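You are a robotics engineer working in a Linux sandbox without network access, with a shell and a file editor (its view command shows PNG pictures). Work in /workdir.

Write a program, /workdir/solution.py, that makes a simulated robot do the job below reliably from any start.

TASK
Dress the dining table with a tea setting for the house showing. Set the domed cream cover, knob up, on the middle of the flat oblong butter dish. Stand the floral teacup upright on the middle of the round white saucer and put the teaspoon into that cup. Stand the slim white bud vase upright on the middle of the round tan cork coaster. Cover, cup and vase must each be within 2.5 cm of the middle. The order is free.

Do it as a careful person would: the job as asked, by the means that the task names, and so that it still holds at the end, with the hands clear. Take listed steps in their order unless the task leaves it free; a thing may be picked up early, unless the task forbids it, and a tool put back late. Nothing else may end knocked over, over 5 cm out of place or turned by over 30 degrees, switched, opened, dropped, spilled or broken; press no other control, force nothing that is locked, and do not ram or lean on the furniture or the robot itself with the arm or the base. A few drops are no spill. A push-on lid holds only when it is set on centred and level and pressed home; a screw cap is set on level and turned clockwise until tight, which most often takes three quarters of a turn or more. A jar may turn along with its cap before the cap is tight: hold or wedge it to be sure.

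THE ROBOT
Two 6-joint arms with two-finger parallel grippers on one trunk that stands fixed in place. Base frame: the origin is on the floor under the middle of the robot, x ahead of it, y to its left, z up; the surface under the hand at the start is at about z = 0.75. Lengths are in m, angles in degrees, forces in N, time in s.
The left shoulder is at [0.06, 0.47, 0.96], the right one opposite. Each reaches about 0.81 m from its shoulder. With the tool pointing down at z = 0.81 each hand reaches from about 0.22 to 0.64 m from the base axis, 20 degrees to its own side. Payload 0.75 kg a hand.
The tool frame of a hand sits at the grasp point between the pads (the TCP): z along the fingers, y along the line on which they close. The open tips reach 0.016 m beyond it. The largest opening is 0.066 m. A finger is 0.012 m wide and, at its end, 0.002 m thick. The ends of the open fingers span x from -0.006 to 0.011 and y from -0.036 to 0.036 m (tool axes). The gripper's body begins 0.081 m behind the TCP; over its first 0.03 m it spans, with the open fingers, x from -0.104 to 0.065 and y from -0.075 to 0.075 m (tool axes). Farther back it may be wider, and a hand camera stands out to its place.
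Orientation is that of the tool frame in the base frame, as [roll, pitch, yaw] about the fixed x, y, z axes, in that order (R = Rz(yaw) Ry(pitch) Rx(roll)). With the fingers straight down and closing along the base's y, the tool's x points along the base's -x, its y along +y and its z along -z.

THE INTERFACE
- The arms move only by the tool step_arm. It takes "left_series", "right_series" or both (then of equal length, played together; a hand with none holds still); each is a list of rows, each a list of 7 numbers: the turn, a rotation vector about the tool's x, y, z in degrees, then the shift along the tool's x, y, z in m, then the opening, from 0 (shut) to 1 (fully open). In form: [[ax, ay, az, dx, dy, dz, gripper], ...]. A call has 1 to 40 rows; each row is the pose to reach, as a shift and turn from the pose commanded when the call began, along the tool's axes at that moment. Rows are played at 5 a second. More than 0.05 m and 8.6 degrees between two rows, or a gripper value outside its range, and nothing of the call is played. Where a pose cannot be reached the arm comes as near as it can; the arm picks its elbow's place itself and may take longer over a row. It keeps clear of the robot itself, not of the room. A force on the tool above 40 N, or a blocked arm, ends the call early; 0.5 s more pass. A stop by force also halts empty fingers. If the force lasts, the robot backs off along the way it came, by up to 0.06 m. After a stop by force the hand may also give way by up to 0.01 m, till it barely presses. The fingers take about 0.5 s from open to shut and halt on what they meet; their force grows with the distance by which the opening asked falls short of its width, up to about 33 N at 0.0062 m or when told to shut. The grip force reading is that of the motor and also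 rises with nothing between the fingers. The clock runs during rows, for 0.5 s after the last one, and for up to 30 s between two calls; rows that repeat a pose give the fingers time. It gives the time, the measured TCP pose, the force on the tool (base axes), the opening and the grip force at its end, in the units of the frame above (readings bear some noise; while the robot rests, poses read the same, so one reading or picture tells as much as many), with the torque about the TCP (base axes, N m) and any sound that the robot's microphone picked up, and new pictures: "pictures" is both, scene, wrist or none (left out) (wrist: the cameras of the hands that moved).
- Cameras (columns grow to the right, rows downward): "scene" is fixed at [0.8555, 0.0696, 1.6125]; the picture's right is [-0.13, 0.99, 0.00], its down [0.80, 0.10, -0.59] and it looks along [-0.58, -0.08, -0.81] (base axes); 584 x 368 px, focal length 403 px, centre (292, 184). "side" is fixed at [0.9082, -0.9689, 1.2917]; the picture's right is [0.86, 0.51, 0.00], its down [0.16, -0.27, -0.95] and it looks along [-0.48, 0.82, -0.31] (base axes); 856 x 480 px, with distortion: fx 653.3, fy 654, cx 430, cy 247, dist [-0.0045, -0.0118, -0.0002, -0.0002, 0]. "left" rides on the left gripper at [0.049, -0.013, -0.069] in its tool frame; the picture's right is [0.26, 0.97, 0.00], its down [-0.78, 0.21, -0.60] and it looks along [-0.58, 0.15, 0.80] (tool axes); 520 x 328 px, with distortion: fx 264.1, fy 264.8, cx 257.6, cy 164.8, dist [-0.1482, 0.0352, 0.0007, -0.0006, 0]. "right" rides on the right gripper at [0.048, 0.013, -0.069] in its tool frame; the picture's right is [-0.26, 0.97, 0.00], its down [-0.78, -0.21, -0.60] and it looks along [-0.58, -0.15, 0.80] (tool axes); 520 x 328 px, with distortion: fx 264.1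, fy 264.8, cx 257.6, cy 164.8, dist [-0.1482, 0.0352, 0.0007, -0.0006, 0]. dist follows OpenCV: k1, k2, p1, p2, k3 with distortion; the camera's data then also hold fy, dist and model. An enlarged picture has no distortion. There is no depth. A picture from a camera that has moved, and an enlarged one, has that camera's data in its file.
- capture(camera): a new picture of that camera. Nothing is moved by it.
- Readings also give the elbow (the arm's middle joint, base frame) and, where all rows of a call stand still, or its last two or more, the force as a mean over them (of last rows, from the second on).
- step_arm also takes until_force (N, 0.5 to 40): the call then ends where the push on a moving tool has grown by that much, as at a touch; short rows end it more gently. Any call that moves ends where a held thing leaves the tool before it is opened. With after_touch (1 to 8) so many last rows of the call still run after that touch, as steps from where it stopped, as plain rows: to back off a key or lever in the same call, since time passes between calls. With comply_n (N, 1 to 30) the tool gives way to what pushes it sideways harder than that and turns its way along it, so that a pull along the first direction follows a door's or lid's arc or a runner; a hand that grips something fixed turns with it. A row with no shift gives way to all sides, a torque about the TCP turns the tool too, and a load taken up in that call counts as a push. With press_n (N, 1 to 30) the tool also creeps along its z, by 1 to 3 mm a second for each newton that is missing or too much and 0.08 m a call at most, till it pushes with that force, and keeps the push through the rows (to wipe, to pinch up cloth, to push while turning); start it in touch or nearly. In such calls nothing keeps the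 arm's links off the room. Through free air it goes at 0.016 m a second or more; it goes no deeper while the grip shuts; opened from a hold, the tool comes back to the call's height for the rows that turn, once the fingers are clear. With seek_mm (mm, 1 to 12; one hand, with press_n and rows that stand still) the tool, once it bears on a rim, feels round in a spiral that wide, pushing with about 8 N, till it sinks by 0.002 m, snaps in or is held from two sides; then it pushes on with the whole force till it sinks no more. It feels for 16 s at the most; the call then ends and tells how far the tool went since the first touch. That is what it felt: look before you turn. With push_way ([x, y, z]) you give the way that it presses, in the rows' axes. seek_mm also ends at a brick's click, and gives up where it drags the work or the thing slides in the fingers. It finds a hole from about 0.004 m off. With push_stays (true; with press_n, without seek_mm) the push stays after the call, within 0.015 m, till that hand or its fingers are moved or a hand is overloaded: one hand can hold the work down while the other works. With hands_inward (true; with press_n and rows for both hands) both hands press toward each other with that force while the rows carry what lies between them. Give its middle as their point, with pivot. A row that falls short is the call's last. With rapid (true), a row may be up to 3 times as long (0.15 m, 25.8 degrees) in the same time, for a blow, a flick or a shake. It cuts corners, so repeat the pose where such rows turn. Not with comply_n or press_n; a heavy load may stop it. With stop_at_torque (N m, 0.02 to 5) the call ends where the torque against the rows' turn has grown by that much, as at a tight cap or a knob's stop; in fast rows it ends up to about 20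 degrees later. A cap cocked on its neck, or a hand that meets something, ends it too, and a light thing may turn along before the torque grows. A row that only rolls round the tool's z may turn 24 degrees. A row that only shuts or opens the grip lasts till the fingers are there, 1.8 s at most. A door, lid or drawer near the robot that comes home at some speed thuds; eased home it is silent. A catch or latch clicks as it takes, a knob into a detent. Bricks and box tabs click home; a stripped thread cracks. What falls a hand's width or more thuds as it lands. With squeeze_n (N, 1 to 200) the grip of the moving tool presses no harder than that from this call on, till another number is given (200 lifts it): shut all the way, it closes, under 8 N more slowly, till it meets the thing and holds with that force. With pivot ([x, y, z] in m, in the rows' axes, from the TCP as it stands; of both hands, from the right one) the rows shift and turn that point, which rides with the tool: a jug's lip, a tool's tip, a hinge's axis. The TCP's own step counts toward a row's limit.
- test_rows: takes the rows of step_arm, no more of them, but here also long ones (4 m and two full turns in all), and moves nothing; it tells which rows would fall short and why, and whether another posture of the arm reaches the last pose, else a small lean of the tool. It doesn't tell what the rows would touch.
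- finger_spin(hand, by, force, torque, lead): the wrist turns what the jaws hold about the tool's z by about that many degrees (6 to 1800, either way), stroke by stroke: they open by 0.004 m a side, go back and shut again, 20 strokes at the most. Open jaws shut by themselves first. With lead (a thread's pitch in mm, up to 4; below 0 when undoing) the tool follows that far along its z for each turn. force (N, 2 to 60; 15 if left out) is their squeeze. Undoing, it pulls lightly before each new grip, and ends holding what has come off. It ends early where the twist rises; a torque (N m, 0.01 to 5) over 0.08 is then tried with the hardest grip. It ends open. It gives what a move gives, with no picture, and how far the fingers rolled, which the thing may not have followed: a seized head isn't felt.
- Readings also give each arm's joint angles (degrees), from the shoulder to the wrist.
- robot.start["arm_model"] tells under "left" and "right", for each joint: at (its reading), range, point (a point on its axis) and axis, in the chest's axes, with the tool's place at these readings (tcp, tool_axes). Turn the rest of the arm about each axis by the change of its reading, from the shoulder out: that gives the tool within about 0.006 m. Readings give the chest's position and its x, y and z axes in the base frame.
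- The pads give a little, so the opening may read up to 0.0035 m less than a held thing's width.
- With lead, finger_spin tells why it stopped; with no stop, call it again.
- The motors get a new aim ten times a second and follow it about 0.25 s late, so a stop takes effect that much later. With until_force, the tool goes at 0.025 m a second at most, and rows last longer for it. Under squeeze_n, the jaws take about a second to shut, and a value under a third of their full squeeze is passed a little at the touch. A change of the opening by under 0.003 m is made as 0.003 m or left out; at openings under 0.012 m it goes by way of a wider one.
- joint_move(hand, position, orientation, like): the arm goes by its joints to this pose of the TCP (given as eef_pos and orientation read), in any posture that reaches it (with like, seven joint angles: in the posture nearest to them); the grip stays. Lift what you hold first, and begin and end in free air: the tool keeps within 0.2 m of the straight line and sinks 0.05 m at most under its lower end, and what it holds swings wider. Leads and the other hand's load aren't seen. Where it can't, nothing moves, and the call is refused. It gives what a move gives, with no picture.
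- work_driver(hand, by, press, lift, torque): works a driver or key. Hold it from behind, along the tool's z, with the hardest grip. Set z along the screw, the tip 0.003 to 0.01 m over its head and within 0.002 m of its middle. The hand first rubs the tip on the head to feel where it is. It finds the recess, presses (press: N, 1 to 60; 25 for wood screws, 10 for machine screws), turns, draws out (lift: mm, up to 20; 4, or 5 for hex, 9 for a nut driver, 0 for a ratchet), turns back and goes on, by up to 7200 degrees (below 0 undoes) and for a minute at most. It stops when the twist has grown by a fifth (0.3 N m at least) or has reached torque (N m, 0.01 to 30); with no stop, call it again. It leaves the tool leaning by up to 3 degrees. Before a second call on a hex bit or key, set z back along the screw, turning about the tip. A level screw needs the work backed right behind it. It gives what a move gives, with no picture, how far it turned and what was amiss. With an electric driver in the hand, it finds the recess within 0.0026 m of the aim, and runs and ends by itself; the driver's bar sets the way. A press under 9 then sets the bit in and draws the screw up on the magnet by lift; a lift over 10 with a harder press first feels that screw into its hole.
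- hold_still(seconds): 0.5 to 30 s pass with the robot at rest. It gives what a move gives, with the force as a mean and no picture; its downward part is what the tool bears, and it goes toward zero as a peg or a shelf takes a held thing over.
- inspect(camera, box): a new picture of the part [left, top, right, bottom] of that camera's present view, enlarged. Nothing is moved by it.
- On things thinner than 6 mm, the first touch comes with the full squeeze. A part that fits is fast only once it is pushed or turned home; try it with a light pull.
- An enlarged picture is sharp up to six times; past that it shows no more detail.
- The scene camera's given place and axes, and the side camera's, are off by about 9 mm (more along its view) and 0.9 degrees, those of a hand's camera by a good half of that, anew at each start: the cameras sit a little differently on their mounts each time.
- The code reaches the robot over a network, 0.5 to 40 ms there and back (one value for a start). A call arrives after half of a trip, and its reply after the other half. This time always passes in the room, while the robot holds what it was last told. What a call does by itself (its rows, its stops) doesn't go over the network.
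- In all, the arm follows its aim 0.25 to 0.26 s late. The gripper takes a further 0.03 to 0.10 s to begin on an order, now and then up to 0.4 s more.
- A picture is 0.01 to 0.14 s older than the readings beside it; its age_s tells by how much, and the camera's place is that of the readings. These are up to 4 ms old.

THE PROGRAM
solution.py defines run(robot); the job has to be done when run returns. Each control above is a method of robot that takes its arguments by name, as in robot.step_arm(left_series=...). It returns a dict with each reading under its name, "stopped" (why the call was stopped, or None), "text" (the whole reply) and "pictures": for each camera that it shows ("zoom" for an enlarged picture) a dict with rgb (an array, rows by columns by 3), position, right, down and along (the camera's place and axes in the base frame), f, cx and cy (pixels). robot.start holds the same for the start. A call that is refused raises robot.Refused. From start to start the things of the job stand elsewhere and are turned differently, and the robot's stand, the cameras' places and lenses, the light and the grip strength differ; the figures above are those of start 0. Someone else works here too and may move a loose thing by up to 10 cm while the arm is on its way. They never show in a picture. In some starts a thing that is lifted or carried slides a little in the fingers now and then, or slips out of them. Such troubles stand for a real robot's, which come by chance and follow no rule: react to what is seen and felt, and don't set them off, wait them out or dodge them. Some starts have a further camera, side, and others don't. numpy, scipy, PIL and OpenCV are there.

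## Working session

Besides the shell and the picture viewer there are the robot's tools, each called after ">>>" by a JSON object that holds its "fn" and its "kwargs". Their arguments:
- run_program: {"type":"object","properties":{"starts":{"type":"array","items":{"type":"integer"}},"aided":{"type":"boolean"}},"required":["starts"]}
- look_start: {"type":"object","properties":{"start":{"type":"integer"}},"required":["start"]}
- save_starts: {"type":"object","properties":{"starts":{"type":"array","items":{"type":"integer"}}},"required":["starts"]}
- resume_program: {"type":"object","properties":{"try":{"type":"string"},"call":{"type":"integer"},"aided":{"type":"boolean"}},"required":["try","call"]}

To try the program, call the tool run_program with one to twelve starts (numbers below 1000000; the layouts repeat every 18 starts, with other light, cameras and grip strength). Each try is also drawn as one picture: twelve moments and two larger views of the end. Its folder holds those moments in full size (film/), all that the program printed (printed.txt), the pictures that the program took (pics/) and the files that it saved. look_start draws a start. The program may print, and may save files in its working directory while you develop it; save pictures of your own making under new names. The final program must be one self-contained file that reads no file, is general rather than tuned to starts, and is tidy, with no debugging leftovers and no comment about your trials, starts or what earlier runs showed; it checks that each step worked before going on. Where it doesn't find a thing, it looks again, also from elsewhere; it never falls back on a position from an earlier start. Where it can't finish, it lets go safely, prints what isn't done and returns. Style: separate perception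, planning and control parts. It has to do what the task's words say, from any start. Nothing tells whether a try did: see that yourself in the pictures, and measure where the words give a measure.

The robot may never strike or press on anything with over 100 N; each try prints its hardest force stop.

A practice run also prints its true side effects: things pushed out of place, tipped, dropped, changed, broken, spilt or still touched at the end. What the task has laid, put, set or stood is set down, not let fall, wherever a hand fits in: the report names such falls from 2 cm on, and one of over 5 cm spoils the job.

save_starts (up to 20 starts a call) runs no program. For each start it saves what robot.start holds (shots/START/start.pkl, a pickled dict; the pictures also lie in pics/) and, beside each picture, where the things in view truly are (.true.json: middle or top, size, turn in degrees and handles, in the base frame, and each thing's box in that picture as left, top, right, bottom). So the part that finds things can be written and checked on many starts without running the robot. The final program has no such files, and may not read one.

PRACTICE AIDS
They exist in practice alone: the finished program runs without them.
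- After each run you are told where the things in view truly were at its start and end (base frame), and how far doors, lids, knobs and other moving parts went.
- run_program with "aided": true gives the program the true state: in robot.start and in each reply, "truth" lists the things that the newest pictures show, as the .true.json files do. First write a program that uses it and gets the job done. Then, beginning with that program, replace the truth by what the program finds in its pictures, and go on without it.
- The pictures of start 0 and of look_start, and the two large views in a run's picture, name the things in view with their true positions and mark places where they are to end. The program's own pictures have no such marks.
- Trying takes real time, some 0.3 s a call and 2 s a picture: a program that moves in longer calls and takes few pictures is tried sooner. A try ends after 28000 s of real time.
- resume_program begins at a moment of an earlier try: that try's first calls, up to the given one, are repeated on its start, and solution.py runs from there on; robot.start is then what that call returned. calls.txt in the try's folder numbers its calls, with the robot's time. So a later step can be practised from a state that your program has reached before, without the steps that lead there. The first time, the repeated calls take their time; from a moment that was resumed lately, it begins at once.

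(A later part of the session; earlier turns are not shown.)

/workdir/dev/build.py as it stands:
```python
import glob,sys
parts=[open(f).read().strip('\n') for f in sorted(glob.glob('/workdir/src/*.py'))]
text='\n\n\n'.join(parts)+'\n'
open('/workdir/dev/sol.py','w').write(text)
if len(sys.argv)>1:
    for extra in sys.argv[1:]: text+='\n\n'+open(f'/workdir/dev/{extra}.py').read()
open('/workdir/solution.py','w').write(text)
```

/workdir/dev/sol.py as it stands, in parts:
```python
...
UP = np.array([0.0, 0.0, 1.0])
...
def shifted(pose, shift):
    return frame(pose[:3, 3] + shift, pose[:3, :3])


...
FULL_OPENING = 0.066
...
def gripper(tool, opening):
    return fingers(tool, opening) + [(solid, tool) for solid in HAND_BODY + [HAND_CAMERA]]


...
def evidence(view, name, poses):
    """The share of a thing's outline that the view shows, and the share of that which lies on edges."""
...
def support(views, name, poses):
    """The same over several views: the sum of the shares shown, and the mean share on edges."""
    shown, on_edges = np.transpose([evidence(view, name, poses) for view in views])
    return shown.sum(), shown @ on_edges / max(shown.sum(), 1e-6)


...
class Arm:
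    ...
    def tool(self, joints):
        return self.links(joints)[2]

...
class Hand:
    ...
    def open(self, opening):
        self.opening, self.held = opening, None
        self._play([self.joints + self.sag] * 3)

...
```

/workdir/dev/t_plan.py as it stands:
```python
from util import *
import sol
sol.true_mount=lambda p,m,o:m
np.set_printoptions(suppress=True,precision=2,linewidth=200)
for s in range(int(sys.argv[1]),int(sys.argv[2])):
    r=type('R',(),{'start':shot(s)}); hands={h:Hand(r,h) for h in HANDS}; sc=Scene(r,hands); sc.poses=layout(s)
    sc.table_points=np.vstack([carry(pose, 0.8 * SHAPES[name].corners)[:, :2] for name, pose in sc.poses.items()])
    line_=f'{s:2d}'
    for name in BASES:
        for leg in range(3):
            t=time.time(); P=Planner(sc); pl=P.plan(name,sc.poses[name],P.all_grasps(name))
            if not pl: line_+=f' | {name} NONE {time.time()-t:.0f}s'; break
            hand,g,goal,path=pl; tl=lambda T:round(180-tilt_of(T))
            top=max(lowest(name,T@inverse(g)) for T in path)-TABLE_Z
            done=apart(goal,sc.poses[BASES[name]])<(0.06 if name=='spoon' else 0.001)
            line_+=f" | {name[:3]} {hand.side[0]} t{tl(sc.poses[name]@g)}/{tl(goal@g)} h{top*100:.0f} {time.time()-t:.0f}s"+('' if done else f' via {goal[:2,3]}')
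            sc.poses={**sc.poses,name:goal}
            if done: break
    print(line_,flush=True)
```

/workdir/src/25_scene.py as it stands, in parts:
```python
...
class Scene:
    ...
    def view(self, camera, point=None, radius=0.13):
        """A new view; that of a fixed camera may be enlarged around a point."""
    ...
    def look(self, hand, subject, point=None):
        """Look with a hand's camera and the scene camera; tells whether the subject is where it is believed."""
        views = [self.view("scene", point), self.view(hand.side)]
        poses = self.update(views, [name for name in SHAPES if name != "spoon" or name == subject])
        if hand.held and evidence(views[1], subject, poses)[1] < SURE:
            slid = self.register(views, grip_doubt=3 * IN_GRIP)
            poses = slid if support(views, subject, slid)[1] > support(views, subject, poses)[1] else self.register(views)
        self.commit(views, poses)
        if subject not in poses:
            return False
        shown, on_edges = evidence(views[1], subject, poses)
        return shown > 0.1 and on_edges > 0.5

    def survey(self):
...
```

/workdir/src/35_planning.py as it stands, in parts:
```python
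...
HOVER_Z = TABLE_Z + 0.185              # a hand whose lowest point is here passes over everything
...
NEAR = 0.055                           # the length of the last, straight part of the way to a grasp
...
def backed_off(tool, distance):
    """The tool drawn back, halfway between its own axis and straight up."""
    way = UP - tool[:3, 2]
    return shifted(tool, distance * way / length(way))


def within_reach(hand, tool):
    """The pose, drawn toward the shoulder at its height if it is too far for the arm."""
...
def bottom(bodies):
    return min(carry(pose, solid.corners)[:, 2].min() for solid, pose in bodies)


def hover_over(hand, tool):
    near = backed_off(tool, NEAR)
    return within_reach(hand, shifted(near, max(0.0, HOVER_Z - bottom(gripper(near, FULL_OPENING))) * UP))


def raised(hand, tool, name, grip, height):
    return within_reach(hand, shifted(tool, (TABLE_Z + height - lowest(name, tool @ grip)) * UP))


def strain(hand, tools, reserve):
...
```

```bash
cd /workdir && head -24 runs/006_start0/log.txt | cut -c1-220; ls runs/006_start0 | head -8
```

```text
[3 9s] find dish spots 45 -> [578. -10. 750.] 0.88 cpu 1.3
[3 9s] find saucer spots 45 -> [391.  46. 750.] 0.97 cpu 0.2
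[3 9s] find coaster spots 45 -> [ 355. -208.  750.] 0.98 cpu 0.2
[3 9s] find cover spots 45 -> [558. 228. 750.] 0.93 cpu 1.4
[3 9s] find vase spots 45 -> [ 514. -232.  750.] 0.91 cpu 0.3
[3 9s] find cup spots 45 -> [310. 199. 750.] 0.87 cpu 1.4
[6 9s] find spoon spots 45 -> [340. -60. 750.] 0.74 cpu 17.2
[6 9s] LOOK 1 dis:98/95/96 sau:99/98/96 coa:94/59/92 cov:95/98/94 vas:94/88/88 cup:88/90/79 spo:64/59/80
[6 9s]     left corr [ 2.4 11.6 -3.2  4.6 -0.  -1.5] w 66.0
[6 9s]     right corr [ 1.7  3.3 -1.6 -1.4 -3.4  7.5] w 66.0
[6 9s]     err [2.8 4.7 0. ] 
[6 9s] plan cover left goal [578.  -4. 756.] tilt 40 top 0.86 q [-39.  21.  36. -23.  36.  26.] cpu 0.0
[9 38s] LOOK 2 dis:98/97 sau:99/- coa:95/80 cov:95/- vas:94/74 cup:87/- spo:67/-
[9 38s]     left corr [-2.1 -8.8 -4.9 -1.1 -0.4 -1.4] w 52.0
[9 38s]     err [3.  4.6 0. ] 
[9 38s] SETBACK in pick_up the table has changed on the way to the cover
[14 43s] find spoon spots 4 -> [341. -59. 750.] 0.74 cpu 2.1
[14 43s] LOOK 3 dis:98/94/96 sau:99/96/95 coa:94/67/91 cov:95/95/90 vas:94/84/86 cup:87/91/79 spo:66/55/81
[14 43s]     left corr [-1.8  0.9  1.3  0.8  0.4  0.5] w 66.0
[14 43s]     right corr [ 0.6 -0.4 -0.2  0.1 -0.  -0. ] w 66.0
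[14 43s]     err [3.3 4.8 0. ] 
[14 43s] plan cover left goal [579.  -4. 756.] tilt 40 top 0.86 q [-38.  20.  35. -22.  38.  26.] cpu 0.0
[17 52s] LOOK 4 dis:98/96 sau:99/- coa:95/82 cov:94/- vas:94/83 cup:88/- spo:67/-
[17 52s]     left corr [ 0.5 -0.9 -1.8 -0.7 -0.2 -0.1] w 52.0
calls.txt
film
film.png
log.txt
look01.jpg
look02.jpg
look03.jpg
look04.jpg
```

View /workdir/runs/006_start0/look02.jpg

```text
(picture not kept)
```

```bash
cd /workdir && export OMP_NUM_THREADS=1 && python3 - <<'E'
p='/workdir/src/35_planning.py'; t=open(p).read()
a=t.index('def hover_over'); b=t.index('def raised')
t=t[:a]+'''def hover_over(hand, tool):
    """A pose over everything, from which the hand's camera has the grasp in view."""
    near = backed_off(tool, NEAR)
    rise = max(0.0, HOVER_Z - bottom(gripper(near, FULL_OPENING)))
    way = -tool[:3, 2] * (1, 1, 0) + max(-tool[2, 2], 0.7) * UP
    return within_reach(hand, shifted(near, rise * way / way[2]))


'''+t[b:]
open(p,'w').write(t)
p='/workdir/src/25_scene.py'; t=open(p).read()
t=t.replace('''        shown, on_edges = evidence(views[1], subject, poses)
        return shown > 0.1 and on_edges > 0.5
''','''        shown, on_edges = support(views, subject, poses)
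        return shown > 0.1 and on_edges > 0.5
''')
open(p,'w').write(t)
E
python3 dev/build.py x_debug; cd dev; (python3 t_plan.py 0 9 > /tmp/o1 2>&1 &  python3 t_plan.py 9 18 > /tmp/o2 2>&1; wait); cat /tmp/o1 /tmp/o2 | grep -E "via|NONE|h1[0-9] 0s \| cup"
```

```text
 2 | cov l t15/15 h4 0s via [0.5  0.03] | cov r t30/30 h4 0s | cup l t10/10 h4 0s | spo r t10/35 h9 0s | vas r t0/0 h4 0s
 5 | cov l t0/0 h10 0s via [0.47 0.1 ] | cov r t40/40 h4 0s | cup l t10/10 h4 0s | spo r t20/25 h9 0s | vas r t0/0 h4 0s
 6 | cov l t15/15 h10 0s via [0.4 0. ] | cov r t30/30 h4 0s | cup r t31/31 h4 0s | spo r t10/35 h9 0s | vas r t15/15 h4 0s
 7 | cov l t0/0 h4 0s via [0.52 0.15] | cov l t50/50 h4 0s | cup l t10/10 h4 0s | spo r t10/35 h9 0s | vas r t0/0 h4 0s
 8 | cov l t0/0 h4 0s via [0.45 0.1 ] | cov r t40/40 h4 0s | cup l t10/10 h4 0s | spo r t10/35 h9 0s | vas r t0/0 h4 0s
15 | cov l t50/50 h10 0s | cup l t10/10 h4 0s | spo l t0/45 h9 0s | vas r t15/15 h4 0s
```

>>> {"fn": "run_program", "kwargs": {"starts": [0], "aided": true}}

```text
start 0: the program ran to its end; ended at 251 s after 149 calls; force stops 0; side effects: none; picture: runs/007_start0/film.png
truly, at the start (base frame, m): butter dish lid middle [0.555, 0.227, 0.787], turned 90.0 degrees; butter dish top [0.576, -0.008, 0.756], turned 94.0 degrees; floral teacup middle [0.325, 0.196, 0.783], turned 0.0 degrees; saucer top [0.39, 0.047, 0.755], turned 0.0 degrees; teaspoon middle [0.337, -0.064, 0.757], turned 5.0 degrees; bud vase middle [0.516, -0.227, 0.825], turned -13.0 degrees; coaster top [0.358, -0.203, 0.756], turned 74.0 degrees; coaster middle [0.358, -0.203, 0.753], turned 74.0 degrees; gold-rimmed saucer middle [0.39, 0.047, 0.759], turned 0.0 degrees; butter dish middle [0.576, -0.008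, 0.758], turned 94.0 degrees
truly, at the end (base frame, m): butter dish lid middle [0.578, -0.009, 0.794], turned 94.0 degrees; butter dish top [0.576, -0.008, 0.756], turned 94.0 degrees; floral teacup middle [0.403, 0.048, 0.788], turned 0.0 degrees; saucer top [0.39, 0.047, 0.755], turned 0.0 degrees; teaspoon middle [0.359, 0.053, 0.811], turned -15.0 degrees; bud vase middle [0.356, -0.204, 0.831], turned -10.0 degrees; coaster top [0.358, -0.203, 0.756], turned 74.0 degrees; coaster middle [0.358, -0.203, 0.753], turned 74.0 degrees
done: set the cover on the butter dish
done: stand the cup on the saucer
done: put the spoon into the cup
done: stand the vase on the coaster
looks 29 cpu 63
```

```bash
cd /workdir; cp solution.py /tmp/sol_v1.py; tail -n +12 runs/007_start0/log.txt | grep -v "err \[[^a-z]*$" | sed 's/  */ /g; s/cpu 0\.[0-4]//' | cut -c1-170
```

```text
[6 9s] plan cover left goal [578. -4. 756.] tilt 40 top 0.86 q [-39. 21. 37. -22. 36. 26.] 
[9 41s] LOOK 2 dis:98/97 sau:98/88 coa:92/70 cov:94/96 vas:94/- cup:87/- spo:67/73
[9 41s] left corr [-0.8 -8. -1.3 -0.6 0.5 -1.4] w 52.0
[10 45s] reach miss [ 0.5 1.4 0.2 0.3 -0.3 0.3] 
[12 45s] LOOK 3 dis:98/97 sau:99/- coa:96/84 cov:94/97 vas:94/- cup:88/- spo:66/-
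[12 45s] left corr [-0.8 -0.9 1.2 0.3 -0.3 0.2] w 52.0
[17 54s] reach miss [ 0.2 0.1 1.8 0.2 -0. -0.2] 
[19 54s] LOOK 4 dis:98/- sau:99/- coa:96/- cov:94/92 vas:94/- cup:88/- spo:66/-
[19 54s] left corr [-0.3 1.4 2.2 -0. -0. -0.1] w 52.0
[21 58s] reach miss [ 0.5 0.1 -0.3 -0. -0.3 -0.1] 
[22 60s] shut width 22.5 z 823.0 
[25 62s] LOOK 5 dis:98/97 sau:99/- coa:97/- vas:94/- cup:88/- spo:66/- cov:95/95
[25 62s] left corr [ 0.3 0.5 -0.6 -0.2 0.2 0.2] w 22.5 grip [ 0.1 -0.4 -0.1] [-0.8 -0. -0.1] tilt 1.2
[25 62s] err [2.9 4.3 0. ] cov[ 0.5 -0.1 0.1]t1
[25 62s] pick_up ok cpu 4.0
[25 62s] plan cover left goal [579. -4. 756.] tilt 39 top 0.86 q [-38. 20. 36. -21. 38. 25.] 
[28 68s] LOOK 6 dis:98/- sau:-/- coa:-/- vas:99/89 cup:-/- spo:-/- cov:91/97
[28 68s] left corr [-1.4 0.5 -0.9 -0.2 0.1 -0.1] w 22.5 grip [ 0.3 0.7 -0.2] [-0.1 0.1 0.3] tilt 0.8
[28 68s] err [3. 4.3 0. ] cov[ 0. -0.4 -1.2]t1
[29 71s] reach miss [-1.5 -0.6 0.8 -0.1 0.3 -0.2] 
[31 71s] LOOK 7 dis:98/- sau:-/- coa:-/- vas:99/92 cup:-/- spo:-/- cov:87/97
[31 71s] left corr [ 0.2 0.3 -0.3 -0.1 0.1 -0. ] w 22.5 grip [-0.3 -0.8 0.2] [ 0.1 -0. -0.3] tilt 1.0
[31 71s] err [2.7 4.3 0. ] cov[-0.4 0.3 -0.7]t2
[34 76s] reach miss [-0.3 0. 1.1 0.1 0.1 -0.2] 
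[36 78s] open width 52.4 z 831.9 
[36 78s] set_down ok 
[36 78s] deliver ok cpu 1.2
[42 88s] find spoon spots 4 -> [340. -60. 750.] 0.75 cpu 2.2
[42 88s] LOOK 8 dis:95/94/95 sau:99/97/96 coa:95/67/91 vas:94/81/88 cup:87/90/80 spo:66/62/81 cov:88/93/94
[42 88s] left corr [-2.7 0. 0.2 0.5 -0.2 0.4] w 66.0
[42 88s] right corr [-1.5 -1. 0.2 0.1 -0.1 -0.1] w 66.0
[42 88s] plan cup left goal [394. 51. 755.] tilt 10 top 0.85 q [-58. 29. 46. 5. 75. -18.] 
[45 97s] LOOK 9 dis:96/97 sau:98/81 coa:96/- vas:94/- cup:86/96 spo:67/- cov:88/74
[45 97s] left corr [ 0.8 -0.3 1.3 -0.4 0. 0. ] w 36.1
[47 102s] reach miss [ 0.6 -0.5 0.6 -0. -0. -0.1] 
[49 102s] LOOK 10 dis:96/94 sau:98/93 coa:96/- vas:94/- cup:85/95 spo:67/- cov:87/72
[49 102s] left corr [ 0.6 0.1 0.1 0. -0.1 -0. ] w 36.1
[52 109s] reach miss [ 0.3 -0.6 -0.7 -0.2 -0. 0.1] 
[54 109s] LOOK 11 dis:96/95 sau:98/91 coa:96/- vas:94/- cup:82/94 spo:67/- cov:87/88
[54 109s] left corr [-0.5 0. 0.2 -0.1 0.2 0. ] w 36.1
[54 109s] reach miss [ 0.3 -0. -0.9 -0.1 -0.2 -0. ] 
[55 112s] shut width 3.2 z 810.4 
[58 114s] LOOK 12 dis:96/- sau:99/- coa:96/- vas:94/- spo:66/- cov:87/- cup:79/96
[58 114s] left corr [ 0.7 0.6 0.1 -0. -0.2 -0.1] w 3.2 grip [-2.1 -0.1 -0.9] [ 0.4 -1. -3.5] tilt 2.6
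[58 114s] err [3.4 4.4 0. ] cup[ 0.6 -0.4 1.4]t3
[58 114s] pick_up ok cpu 3.8
[58 114s] plan cup left goal [394. 51. 755.] tilt 8 top 0.85 q [-57. 29. 47. 3. 75. -16.] 
[61 119s] LOOK 13 dis:99/- sau:92/97 coa:95/- vas:-/- spo:86/88 cov:99/- cup:87/93
[61 119s] left corr [-1.6 -0.2 -0.9 -0.2 -0.1 0.1] w 3.2 grip [-0.7 0.2 -0.5] [0.2 0.5 0.2] tilt 0.6
[61 119s] err [2.9 4.5 0. ] cup[ 0. -0.1 0.2]t1
[62 121s] reach miss [-0.2 0.8 0.6 0. 0. -0.1] 
[64 121s] LOOK 14 dis:99/- sau:96/99 coa:93/- vas:-/- spo:87/90 cov:99/- cup:89/92
[64 121s] left corr [ 0. -0.6 0.8 0.3 -0.3 0. ] w 3.2 grip [-0.9 0.2 0.3] [0.1 1.1 1.2] tilt 1.3
[64 121s] err [2.8 4.6 0. ] cup[0.5 0.4 0.5]t1
[65 124s] reach miss [-0.3 0.3 0.7 0. 0. 0. ] 
[67 126s] open width 36.3 z 816.6 
[67 126s] set_down ok 
[67 126s] deliver ok cpu 1.5
[72 136s] LOOK 15 dis:94/93/95 sau:98/98/95 coa:95/68/93 vas:94/84/86 spo:68/62/85 cov:88/93/92 cup:81/83/77
[72 136s] left corr [-1.7 -1.8 1.5 0.7 0.2 -0. ] w 66.0
[72 136s] right corr [-0.8 -0.6 -0.4 0.1 0. -0. ] w 66.0
[72 136s] plan spoon left goal [355. 64. 810.] tilt 24 top 0.92 q [-48. 28. 43. -18. 96. -33.] 
[77 145s] find spoon spots 4 -> [342. -59. 750.] 0.72 cpu 1.8
[77 145s] LOOK 16 dis:96/97 sau:98/88 coa:95/98 vas:93/- spo:63/71 cov:88/79 cup:81/87
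[77 145s] left corr [ 1. 2.8 -1.8 -0.3 0.1 -0.3] w 32.0
[79 153s] reach miss [-0. 0.9 0.1 0.2 0.2 0. ] 
[81 153s] LOOK 17 dis:96/99 sau:97/90 coa:96/86 vas:94/- spo:62/89 cov:89/84 cup:82/-
[81 153s] left corr [ 0.9 0.2 -0.3 -0.2 0. -0. ] w 32.0
[86 162s] reach miss [-0.1 -0.1 1.1 -0. -0.1 -0.2] 
[88 162s] LOOK 18 dis:96/97 sau:97/93 coa:96/- vas:94/- spo:67/83 cov:88/78 cup:88/-
[88 162s] left corr [-0.7 -0.3 0.2 -0. -0. 0.1] w 32.0
[92 168s] reach miss [-0.2 -0.4 0.1 -0.2 -0. -0. ] 
[94 172s] shut width 6.7 z 775.0 
[97 175s] LOOK 19 dis:96/- sau:98/95 coa:96/84 vas:94/- cov:89/- cup:83/- spo:56/96
[97 175s] left corr [ 0.3 1. -0. -0.2 0. -0.4] w 6.7 grip [ 0.4 0.5 -0.5] [-0.6 -2.2 0.1] tilt 0.8
[97 175s] err [3.5 5.2 0. ] spo[ 1.5 0.5 -2.7]t3
[97 175s] pick_up ok cpu 5.7
[97 175s] plan spoon left goal [354. 64. 809.] tilt 22 top 0.93 q [-49. 28. 42. -17. 96. -35.] 
[100 180s] LOOK 20 dis:-/- sau:94/81 coa:-/- vas:-/- cov:-/- cup:87/- spo:81/97
[100 180s] left corr [ 0.6 0.1 0.2 0.1 -0.5 -0. ] w 6.7 grip [-0.1 -1.7 -0.2] [ 0.3 0.4 -1.4] tilt 40.2
[100 180s] err [3.5 5.3 0. ] spo[ 0.3 1.3 -2.8]t43
[102 186s] reach miss [-0.2 0. -0.4 0.1 -0. 0.1] 
[104 186s] LOOK 21 dis:-/- sau:95/81 coa:-/- vas:-/- cov:-/- cup:92/- spo:-/93
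[104 186s] left corr [ 0.4 0.2 -0.1 -0. -0. -0. ] w 6.7 grip [-0.6 2. -0.6] [1.3 0.5 0.9] tilt 45.1
[104 186s] err [3.4 5.2 0. ] coa[-3. -0.5 0.1] spo[-0. 1.5 -3.2]t46
[108 192s] reach miss [ 0.7 -0.4 -0.7 -0.2 -0.1 0.1] 
[110 195s] open width 31.5 z 847.5 
[110 195s] set_down ok 
[110 195s] deliver ok cpu 1.3
[115 203s] LOOK 22 dis:95/94/96 sau:98/97/95 coa:96/71/94 vas:94/82/86 cov:88/94/93 cup:71/77/73 spo:65/53/66
[115 203s] left corr [-1.6 -2.4 2.5 0.7 0.6 0.6] w 65.5
[115 203s] right corr [-0.3 -0.4 -0.4 0.1 -0. 0. ] w 66.0
[115 203s] err [3.2 5.7 0. ] spo[-4. 2.2 3.5]t49
[115 203s] plan vase right goal [ 360. -198. 756.] tilt 0 top 0.92 q [40. 60. 88. 1. 65. -2.] 
[118 211s] LOOK 23 dis:95/96 sau:98/- coa:96/- vas:96/98 cov:89/89 cup:74/- spo:66/-
[118 211s] right corr [ 6.2 -1. -4.2 -0.2 0.4 0.2] w 66.0
[118 211s] err [3.1 5.6 0. ] spo[-4.2 2.2 3.6]t49
[121 215s] reach miss [ 0.9 -0.7 -0.1 0. -0.2 0.3] 
[123 215s] LOOK 24 dis:95/99 sau:98/- coa:97/- vas:99/98 cov:90/93 cup:74/- spo:68/-
[123 215s] right corr [ 0. 0.4 0.4 -0. 0.1 0.1] w 66.0
[123 215s] err [3.2 5.4 0. ] spo[-4.2 2.1 3.5]t49
[127 223s] reach miss [ 0.1 0.2 -0.6 -0.1 -0.1 -0. ] 
[129 223s] LOOK 25 dis:96/- sau:98/- coa:96/- vas:99/95 cov:90/89 cup:72/- spo:67/-
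[129 223s] right corr [-0. 0.2 -0.4 -0. 0.1 -0.1] w 66.0
[129 223s] err [3.3 5.4 0. ] spo[-4.2 2. 3.4]t49
[131 227s] reach miss [ 0.3 0.6 -0.2 0.1 -0.1 0.2] 
[132 229s] shut width 28.1 z 881.3 
[135 231s] LOOK 26 dis:96/- sau:98/- coa:96/- cov:90/- cup:74/- spo:67/- vas:99/92
[135 231s] right corr [ 0. -0. -0.1 -0.1 -0.1 0. ] w 28.1 grip [-0.2 0. -0.7] [ 0.4 -0.3 -0.3] tilt 0.5
[135 231s] err [ 3.3 5.5 -0. ] spo[-4.4 2.1 3.5]t49
[135 231s] pick_up ok cpu 3.5
[135 231s] plan vase right goal [ 359. -198. 756.] tilt 0 top 0.92 q [41. 62. 90. 1. 64. -0.] 
[138 236s] LOOK 27 dis:-/98 sau:95/- coa:91/96 cov:-/91 cup:-/- spo:-/- vas:96/89
[138 236s] right corr [-0.4 0.3 -0. 0.4 0.1 -0.1] w 28.1 grip [ 0. -0.1 0. ] [-0.1 -0. 0.1] tilt 1.1
[138 236s] err [ 2.4 5.3 -0. ] cup[2.6 0.7 1.7] spo[-3.6 2.2 3.5]t49 vas[ 0. -0.5 -1.4]t1
[139 238s] reach miss [-0.2 0.3 -0.8 0. -0. -0.1] 
[141 238s] LOOK 28 dis:-/98 sau:95/- coa:91/97 cov:-/85 cup:-/- spo:-/- vas:91/90
[141 238s] right corr [-0.3 -0.2 -0.2 -0. -0. -0. ] w 28.1 grip [ 0. 0. -0.2] [ 0.1 -0.1 -0.1] tilt 0.1
[141 238s] err [ 2. 5.4 -0. ] cup[3.5 0.8 1.6] spo[-3.1 2.2 3.5]t49
[142 241s] reach miss [-0.7 -0.7 0.3 -0.1 0.2 -0.1] 
[144 244s] open width 64.2 z 885.9 
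[144 244s] set_down ok 
[144 244s] deliver ok cpu 1.5
[149 250s] LOOK 29 dis:95/93/95 sau:98/97/92 coa:92/80/91 cov:88/94/94 cup:72/82/75 spo:77/54/70 vas:87/79/81
[149 250s] left corr [-1.1 0.1 0.2 0.2 0.1 -0. ] w 65.5
[149 250s] right corr [-1.3 -2.3 2.1 0.2 -0.6 0.1] w 64.2
[149 250s] err [3.6 5.8 0. ] spo[-1. 0.9 1.4]t49
```

View /workdir/runs/007_start0/film.png

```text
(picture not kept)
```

```bash
cd /workdir && wc -l src/*.py dev/*.py && cat src/00_head.py src/10_shapes.py
```

```text
    94 src/00_head.py
   164 src/10_shapes.py
   358 src/20_perception.py
   248 src/25_scene.py
    56 src/30_kinematics.py
   226 src/35_planning.py
   139 src/40_control.py
   144 src/50_task.py
     7 dev/build.py
   108 dev/core.py
    28 dev/errmodel.py
    69 dev/fitfinger.py
    86 dev/fitshape.py
    86 dev/fitshape2.py
    41 dev/handerr.py
    27 dev/rect.py
  1443 dev/sol.py
    19 dev/t_plan.py
    12 dev/t_search.py
    13 dev/t_spoon.py
    11 dev/t_spoon2.py
    20 dev/t_survey.py
    16 dev/t_tone.py
    37 dev/util.py
    21 dev/x_collect.py
    63 dev/x_debug.py
  3536 total
"""Lay a tea setting: cover on the butter dish, cup on the saucer, spoon in the cup, vase on the coaster.

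Perception  fits the outlines of simple solid models to the edges in the pictures. The same fit
            gives the poses of the things, of the fixed cameras and of the hands, whose readings
            are some degrees off.
Planning    chooses hand, grasp and path from the arms' kinematics and the room that is free, with
            a stop on the table where no single hand reaches both ends.
Control     steers the soft arms by their readings, corrected by what the hand cameras see.
The task    looks before each step, checks it afterwards and repeats what did not work.
"""
import itertools

import cv2
import numpy as np
from scipy.spatial import ConvexHull
from scipy.spatial.transform import Rotation

TABLE_Z = 0.75
HANDS = ("left", "right")
UP = np.array([0.0, 0.0, 1.0])


# ======================================================================================
# Geometry
# ======================================================================================

def frame(position=(0, 0, 0), rotation=None):
    pose = np.eye(4)
    pose[:3, 3] = position
    if rotation is not None:
        pose[:3, :3] = rotation
    return pose


def turn(axes, degrees):
    """Rotation matrix of turns about the fixed axes, in the order given."""
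    return Rotation.from_euler(axes, degrees, degrees=True).as_matrix()


def standing(x, y, yaw=0.0, z=TABLE_Z):
    return frame((x, y, z), turn("z", yaw))


def inverse(pose):
    return frame(-pose[:3, :3].T @ pose[:3, 3], pose[:3, :3].T)


def carry(pose, points):
    return np.asarray(points) @ pose[:3, :3].T + pose[:3, 3]


def shifted(pose, shift):
    return frame(pose[:3, 3] + shift, pose[:3, :3])


def nudged(pose, twist):
    """The pose after a shift and a turn about its own origin, both in base axes."""
    return frame(pose[:3, 3] + twist[:3], cv2.Rodrigues(np.asarray(twist[3:], float))[0] @ pose[:3, :3])


def difference(pose, origin):
    """The twist for which nudged(origin, twist) is the pose."""
    rotvec = Rotation.from_matrix(pose[:3, :3] @ origin[:3, :3].T).as_rotvec()
    return np.concatenate([pose[:3, 3] - origin[:3, 3], rotvec])


def line(start, end, extra_turns=0):
    """Poses along the straight way after start up to end; what is upright at both stays upright."""
    spin = np.radians(yaw_of(end @ inverse(start))) + 2 * np.pi * extra_turns
    rest = difference(nudged(end, [0, 0, 0, 0, 0, -spin]), start)
    count = int(max(length(rest[:3]) / 0.015, (length(rest[3:]) + abs(spin)) / 0.1)) + 1
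    return [nudged(nudged(start, share * rest), [0, 0, 0, 0, 0, share * spin])
            for share in np.arange(1, count + 1) / count]


def yaw_of(pose):
    return np.degrees(np.arctan2(pose[1, 0], pose[0, 0]))


def tilt_of(pose):
    return np.degrees(np.arccos(np.clip(pose[2, 2], -1, 1)))


def wrapped(angle, period=360.0):
    return (angle + period / 2) % period - period / 2


def length(vectors):
    return np.linalg.norm(vectors, axis=-1)


def spread(shift, degrees):
    """Standard deviations of a twist; each part is one number or one for each axis."""
    return np.concatenate([np.ones(3) * shift, np.ones(3) * np.radians(degrees)])
def grid(*ranges):
    return np.array(list(itertools.product(*ranges)), float)


def around(reach, step):
    """Evenly spaced numbers from -reach to reach, with zero among them."""
    count = int(round(reach / step))
    return np.arange(-count, count + 1) * step


# ======================================================================================
# Models of the things and of the robot (sizes in mm)
# ======================================================================================

class Solid:
    """The convex hull of some points."""

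    def __init__(self, millimetres):
        hull = ConvexHull(np.asarray(millimetres, float) / 1000)
        self.corners = hull.points[hull.vertices]
        self.planes = np.unique(hull.equations.round(5), axis=0)
        self.centre = (self.corners.min(0) + self.corners.max(0)) / 2
        self.radius = length(self.corners - self.centre).max()
        self.edges = hull.points[hull.simplices[:, [0, 1, 1, 2, 2, 0]].reshape(-1, 2)]

    def gap(self, points, limit=0.05):
        """The least distance to the points, up to the limit; negative if one is inside."""
        near = points[length(points - self.centre) < self.radius + limit]
        if not len(near):
            return limit
        return min(limit, (near @ self.planes[:, :3].T + self.planes[:, 3]).max(1).min())

    def hides(self, eye, points, margin):
        """For each point, whether the solid, grown by the margin, lies between it and the eye."""
        rays, hidden = points - eye, np.zeros(len(points), bool)
        near = length(np.cross(rays, self.centre - eye)) < (self.radius + margin) * length(rays)
        if near.any():
            outside = self.planes[:, :3] @ eye + self.planes[:, 3] - margin
            slope = rays[near] @ self.planes[:, :3].T
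            crossing = -outside / np.where(abs(slope) < 1e-9, 1e-9, slope)
            enter = np.where(slope < 0, crossing, 0).max(1)
            hidden[near] = enter < np.where(slope < 0, 1, np.minimum(crossing, 1)).min(1)
        return hidden


def ring(z, half_x, half_y=None, corner=None):
    """A circle, or a rectangle with round corners, at height z."""
    half_y = half_x if half_y is None else half_y
    corner = half_y if corner is None else corner
    arcs = []
    for quarter, signs in enumerate([(1, 1), (-1, 1), (-1, -1), (1, -1)]):
        angles = np.radians(90 * quarter + np.linspace(0, 90, 9))
        middle = np.multiply(signs, (half_x - corner, half_y - corner))
        arcs.append(middle + corner * np.c_[np.cos(angles), np.sin(angles)])
    return np.c_[np.vstack(arcs), np.full(36, z)]


def loft(*rings):
    return Solid(np.vstack([ring(*sizes) for sizes in rings]))


def chain(sections):
    """The solids between each cross-section and the next."""
    return [Solid(np.vstack(pair)) for pair in zip(sections, sections[1:])]


def box(xs, ys, zs):
    return Solid(grid(xs, ys, zs))


class Shape:
    """Convex solids that make up a thing; its origin is the middle of its foot.

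    rims:   rings that show as edges from above, though they are not on the silhouette.
    period: the turn about z after which it looks the same; 0 if it is round.
    tone:   "white", "tan" or "dark or shiny".
    """

    def __init__(self, solids, rims=(), period=360, tone="white"):
        self.solids, self.period, self.tone = solids, period, tone
        self.rims = [points / 1000 for points in rims]
        self.corners = np.vstack([solid.corners for solid in solids])
        self.height = self.corners[:, 2].max()
        self.radius = length(self.corners[:, :2]).max()
        self.inner = abs(self.corners[:, 1]).max()
        self.flat = self.height < 0.02
        edges = np.vstack([solid.edges for solid in solids])
        points = np.vstack([edges[:, 0] + t * (edges[:, 1] - edges[:, 0]) for t in np.linspace(0, 1, 20)])
        self.skin = points[np.unique(np.round(points / 0.007), axis=0, return_index=True)[1]]


def cup_shape():
    ball = grid(*[(-1, 0, 1)] * 3)
    ball *= 3.4 / np.maximum(length(ball), 1)[:, None]
    handle = [(42, 55), (57.6, 58.3), (65.3, 53.7), (68, 41.6), (53.4, 25), (36, 19.7)]
    body = [loft((0, 23.2), (7, 23.2)), loft((7, 23.2), (15, 34.6), (38.3, 42.2), (66, 44.3))]
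    return Shape(body + chain([ball + (x, 0, z) for x, z in handle]), [ring(66, 44.3)])


def spoon_shape():
    """The bowl is at +x."""
    stem = [(-70, 1.8, 1.8), (-66, 3.7, 1.3), (-50, 4.2, 0.7), (-20, 2.6, 6.1), (18, 1.6, 12.5), (26, 2.4, 11.5)]
    sections = [grid([x], (-half, half), (z - 1.1, z + 1.1)) for x, half, z in stem]
    cos, sin = np.cos(np.radians(np.arange(0, 360, 15))), np.sin(np.radians(np.arange(0, 360, 15)))
    bowl = [np.c_[47 + 23 * size * cos, 13.9 * size * sin * (1 - 0.07 * cos), np.full(24, z)]
            for size, z in ((1, 9.5), (0.7, 3.8), (0.3, 0))]
    return Shape(chain(sections) + [Solid(np.vstack(bowl))], tone="dark or shiny")


SHAPES = {
    "dish": Shape([loft((13, 94.7, 59, 30.5), (15, 94.7, 59, 30.5))], period=180),
    "saucer": Shape([loft((12.3, 71.4), (15.6, 69))], period=0),
    "coaster": Shape([loft((0, 49.6), (5, 49.6), (6, 47.7))], period=0, tone="tan"),
    "cover": Shape([loft((0, 75, 43, 17), (39.5, 72.8, 40.6, 17), (52.5, 63.7, 33, 13)),
                    loft((52, 6), (62, 5.5)),
                    loft((62, 5.5), (66, 11.5), (72, 10.5), (74.5, 6))], period=180),
    "vase": Shape([loft((0, 22.3), (30, 30), (70, 27), (115, 13.6)),
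                   loft((115, 13.6), (149, 16.5), (150, 15.5))], [ring(150, 12.8)], period=0),
    "cup": cup_shape(),
    "spoon": spoon_shape(),
}

FLOORS = {"dish": 0.006, "saucer": 0.005, "coaster": 0.006}       # the heights at which they bear a thing
BASES = {"cover": "dish", "cup": "saucer", "spoon": "cup", "vase": "coaster"}
SPOON_BOWL, SPOON_TIP = np.array([0.047, 0, 0.005]), np.array([0.070, 0, 0.009])

# The ways in which a thing can rest on the table, the proper one first.
RESTS = {name: [np.eye(4)] for name in SHAPES}
RESTS["vase"].append(frame((-0.06, 0, 0.032), turn("y", 94)))

FULL_OPENING = 0.066
PAD_X = 0.003            # the middle of the pads, along the tool's x
TIP_Z = 0.016            # the ends of the fingers, along the tool's z
FINGER_TIP = Shape(chain([grid((-1.9, 7.9), (0, 2.3), [16]), grid((-20, 18), (5, 23.8), [-34])]),
                   tone="dark or shiny")
FINGER = FINGER_TIP.solids + chain([grid((-20, 18), (5, 23.8), [-34]), grid((-31, 29), (5, 31), [-54]),
                                    grid((-22, 22), (0, 31), [-81])])
HAND_BODY = [box((-32, 32), (-75, 75), (-81, -114)),
             box((-36, 30), (-27, 27), (-114, -215)),
             box((-112, -36), (-24, 24), (-98, -158))]
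HAND_CAMERA = box((32, 66), (-27, 27), (-64, -100))
ARM_LINK = box((-20, 325), (-35, 35), (-35, 35))


def finger_poses(opening):
    """The two fingers in the tool frame."""
    return [frame((0, side * opening / 2, 0), np.diag([1.0, side, 1.0])) for side in (1, -1)]


def fingers(tool, opening):
    """The fingers as bodies, which are pairs of a solid and its pose."""
    return [(solid, tool @ pose) for pose in finger_poses(opening) for solid in FINGER]


def gripper(tool, opening):
    return fingers(tool, opening) + [(solid, tool) for solid in HAND_BODY + [HAND_CAMERA]]


def bodies_of(name, pose):
    return [(solid, pose) for solid in SHAPES[name].solids]


def lowest(name, pose):
    return min(pose[2, 3], carry(pose, SHAPES[name].corners)[:, 2].min())
```

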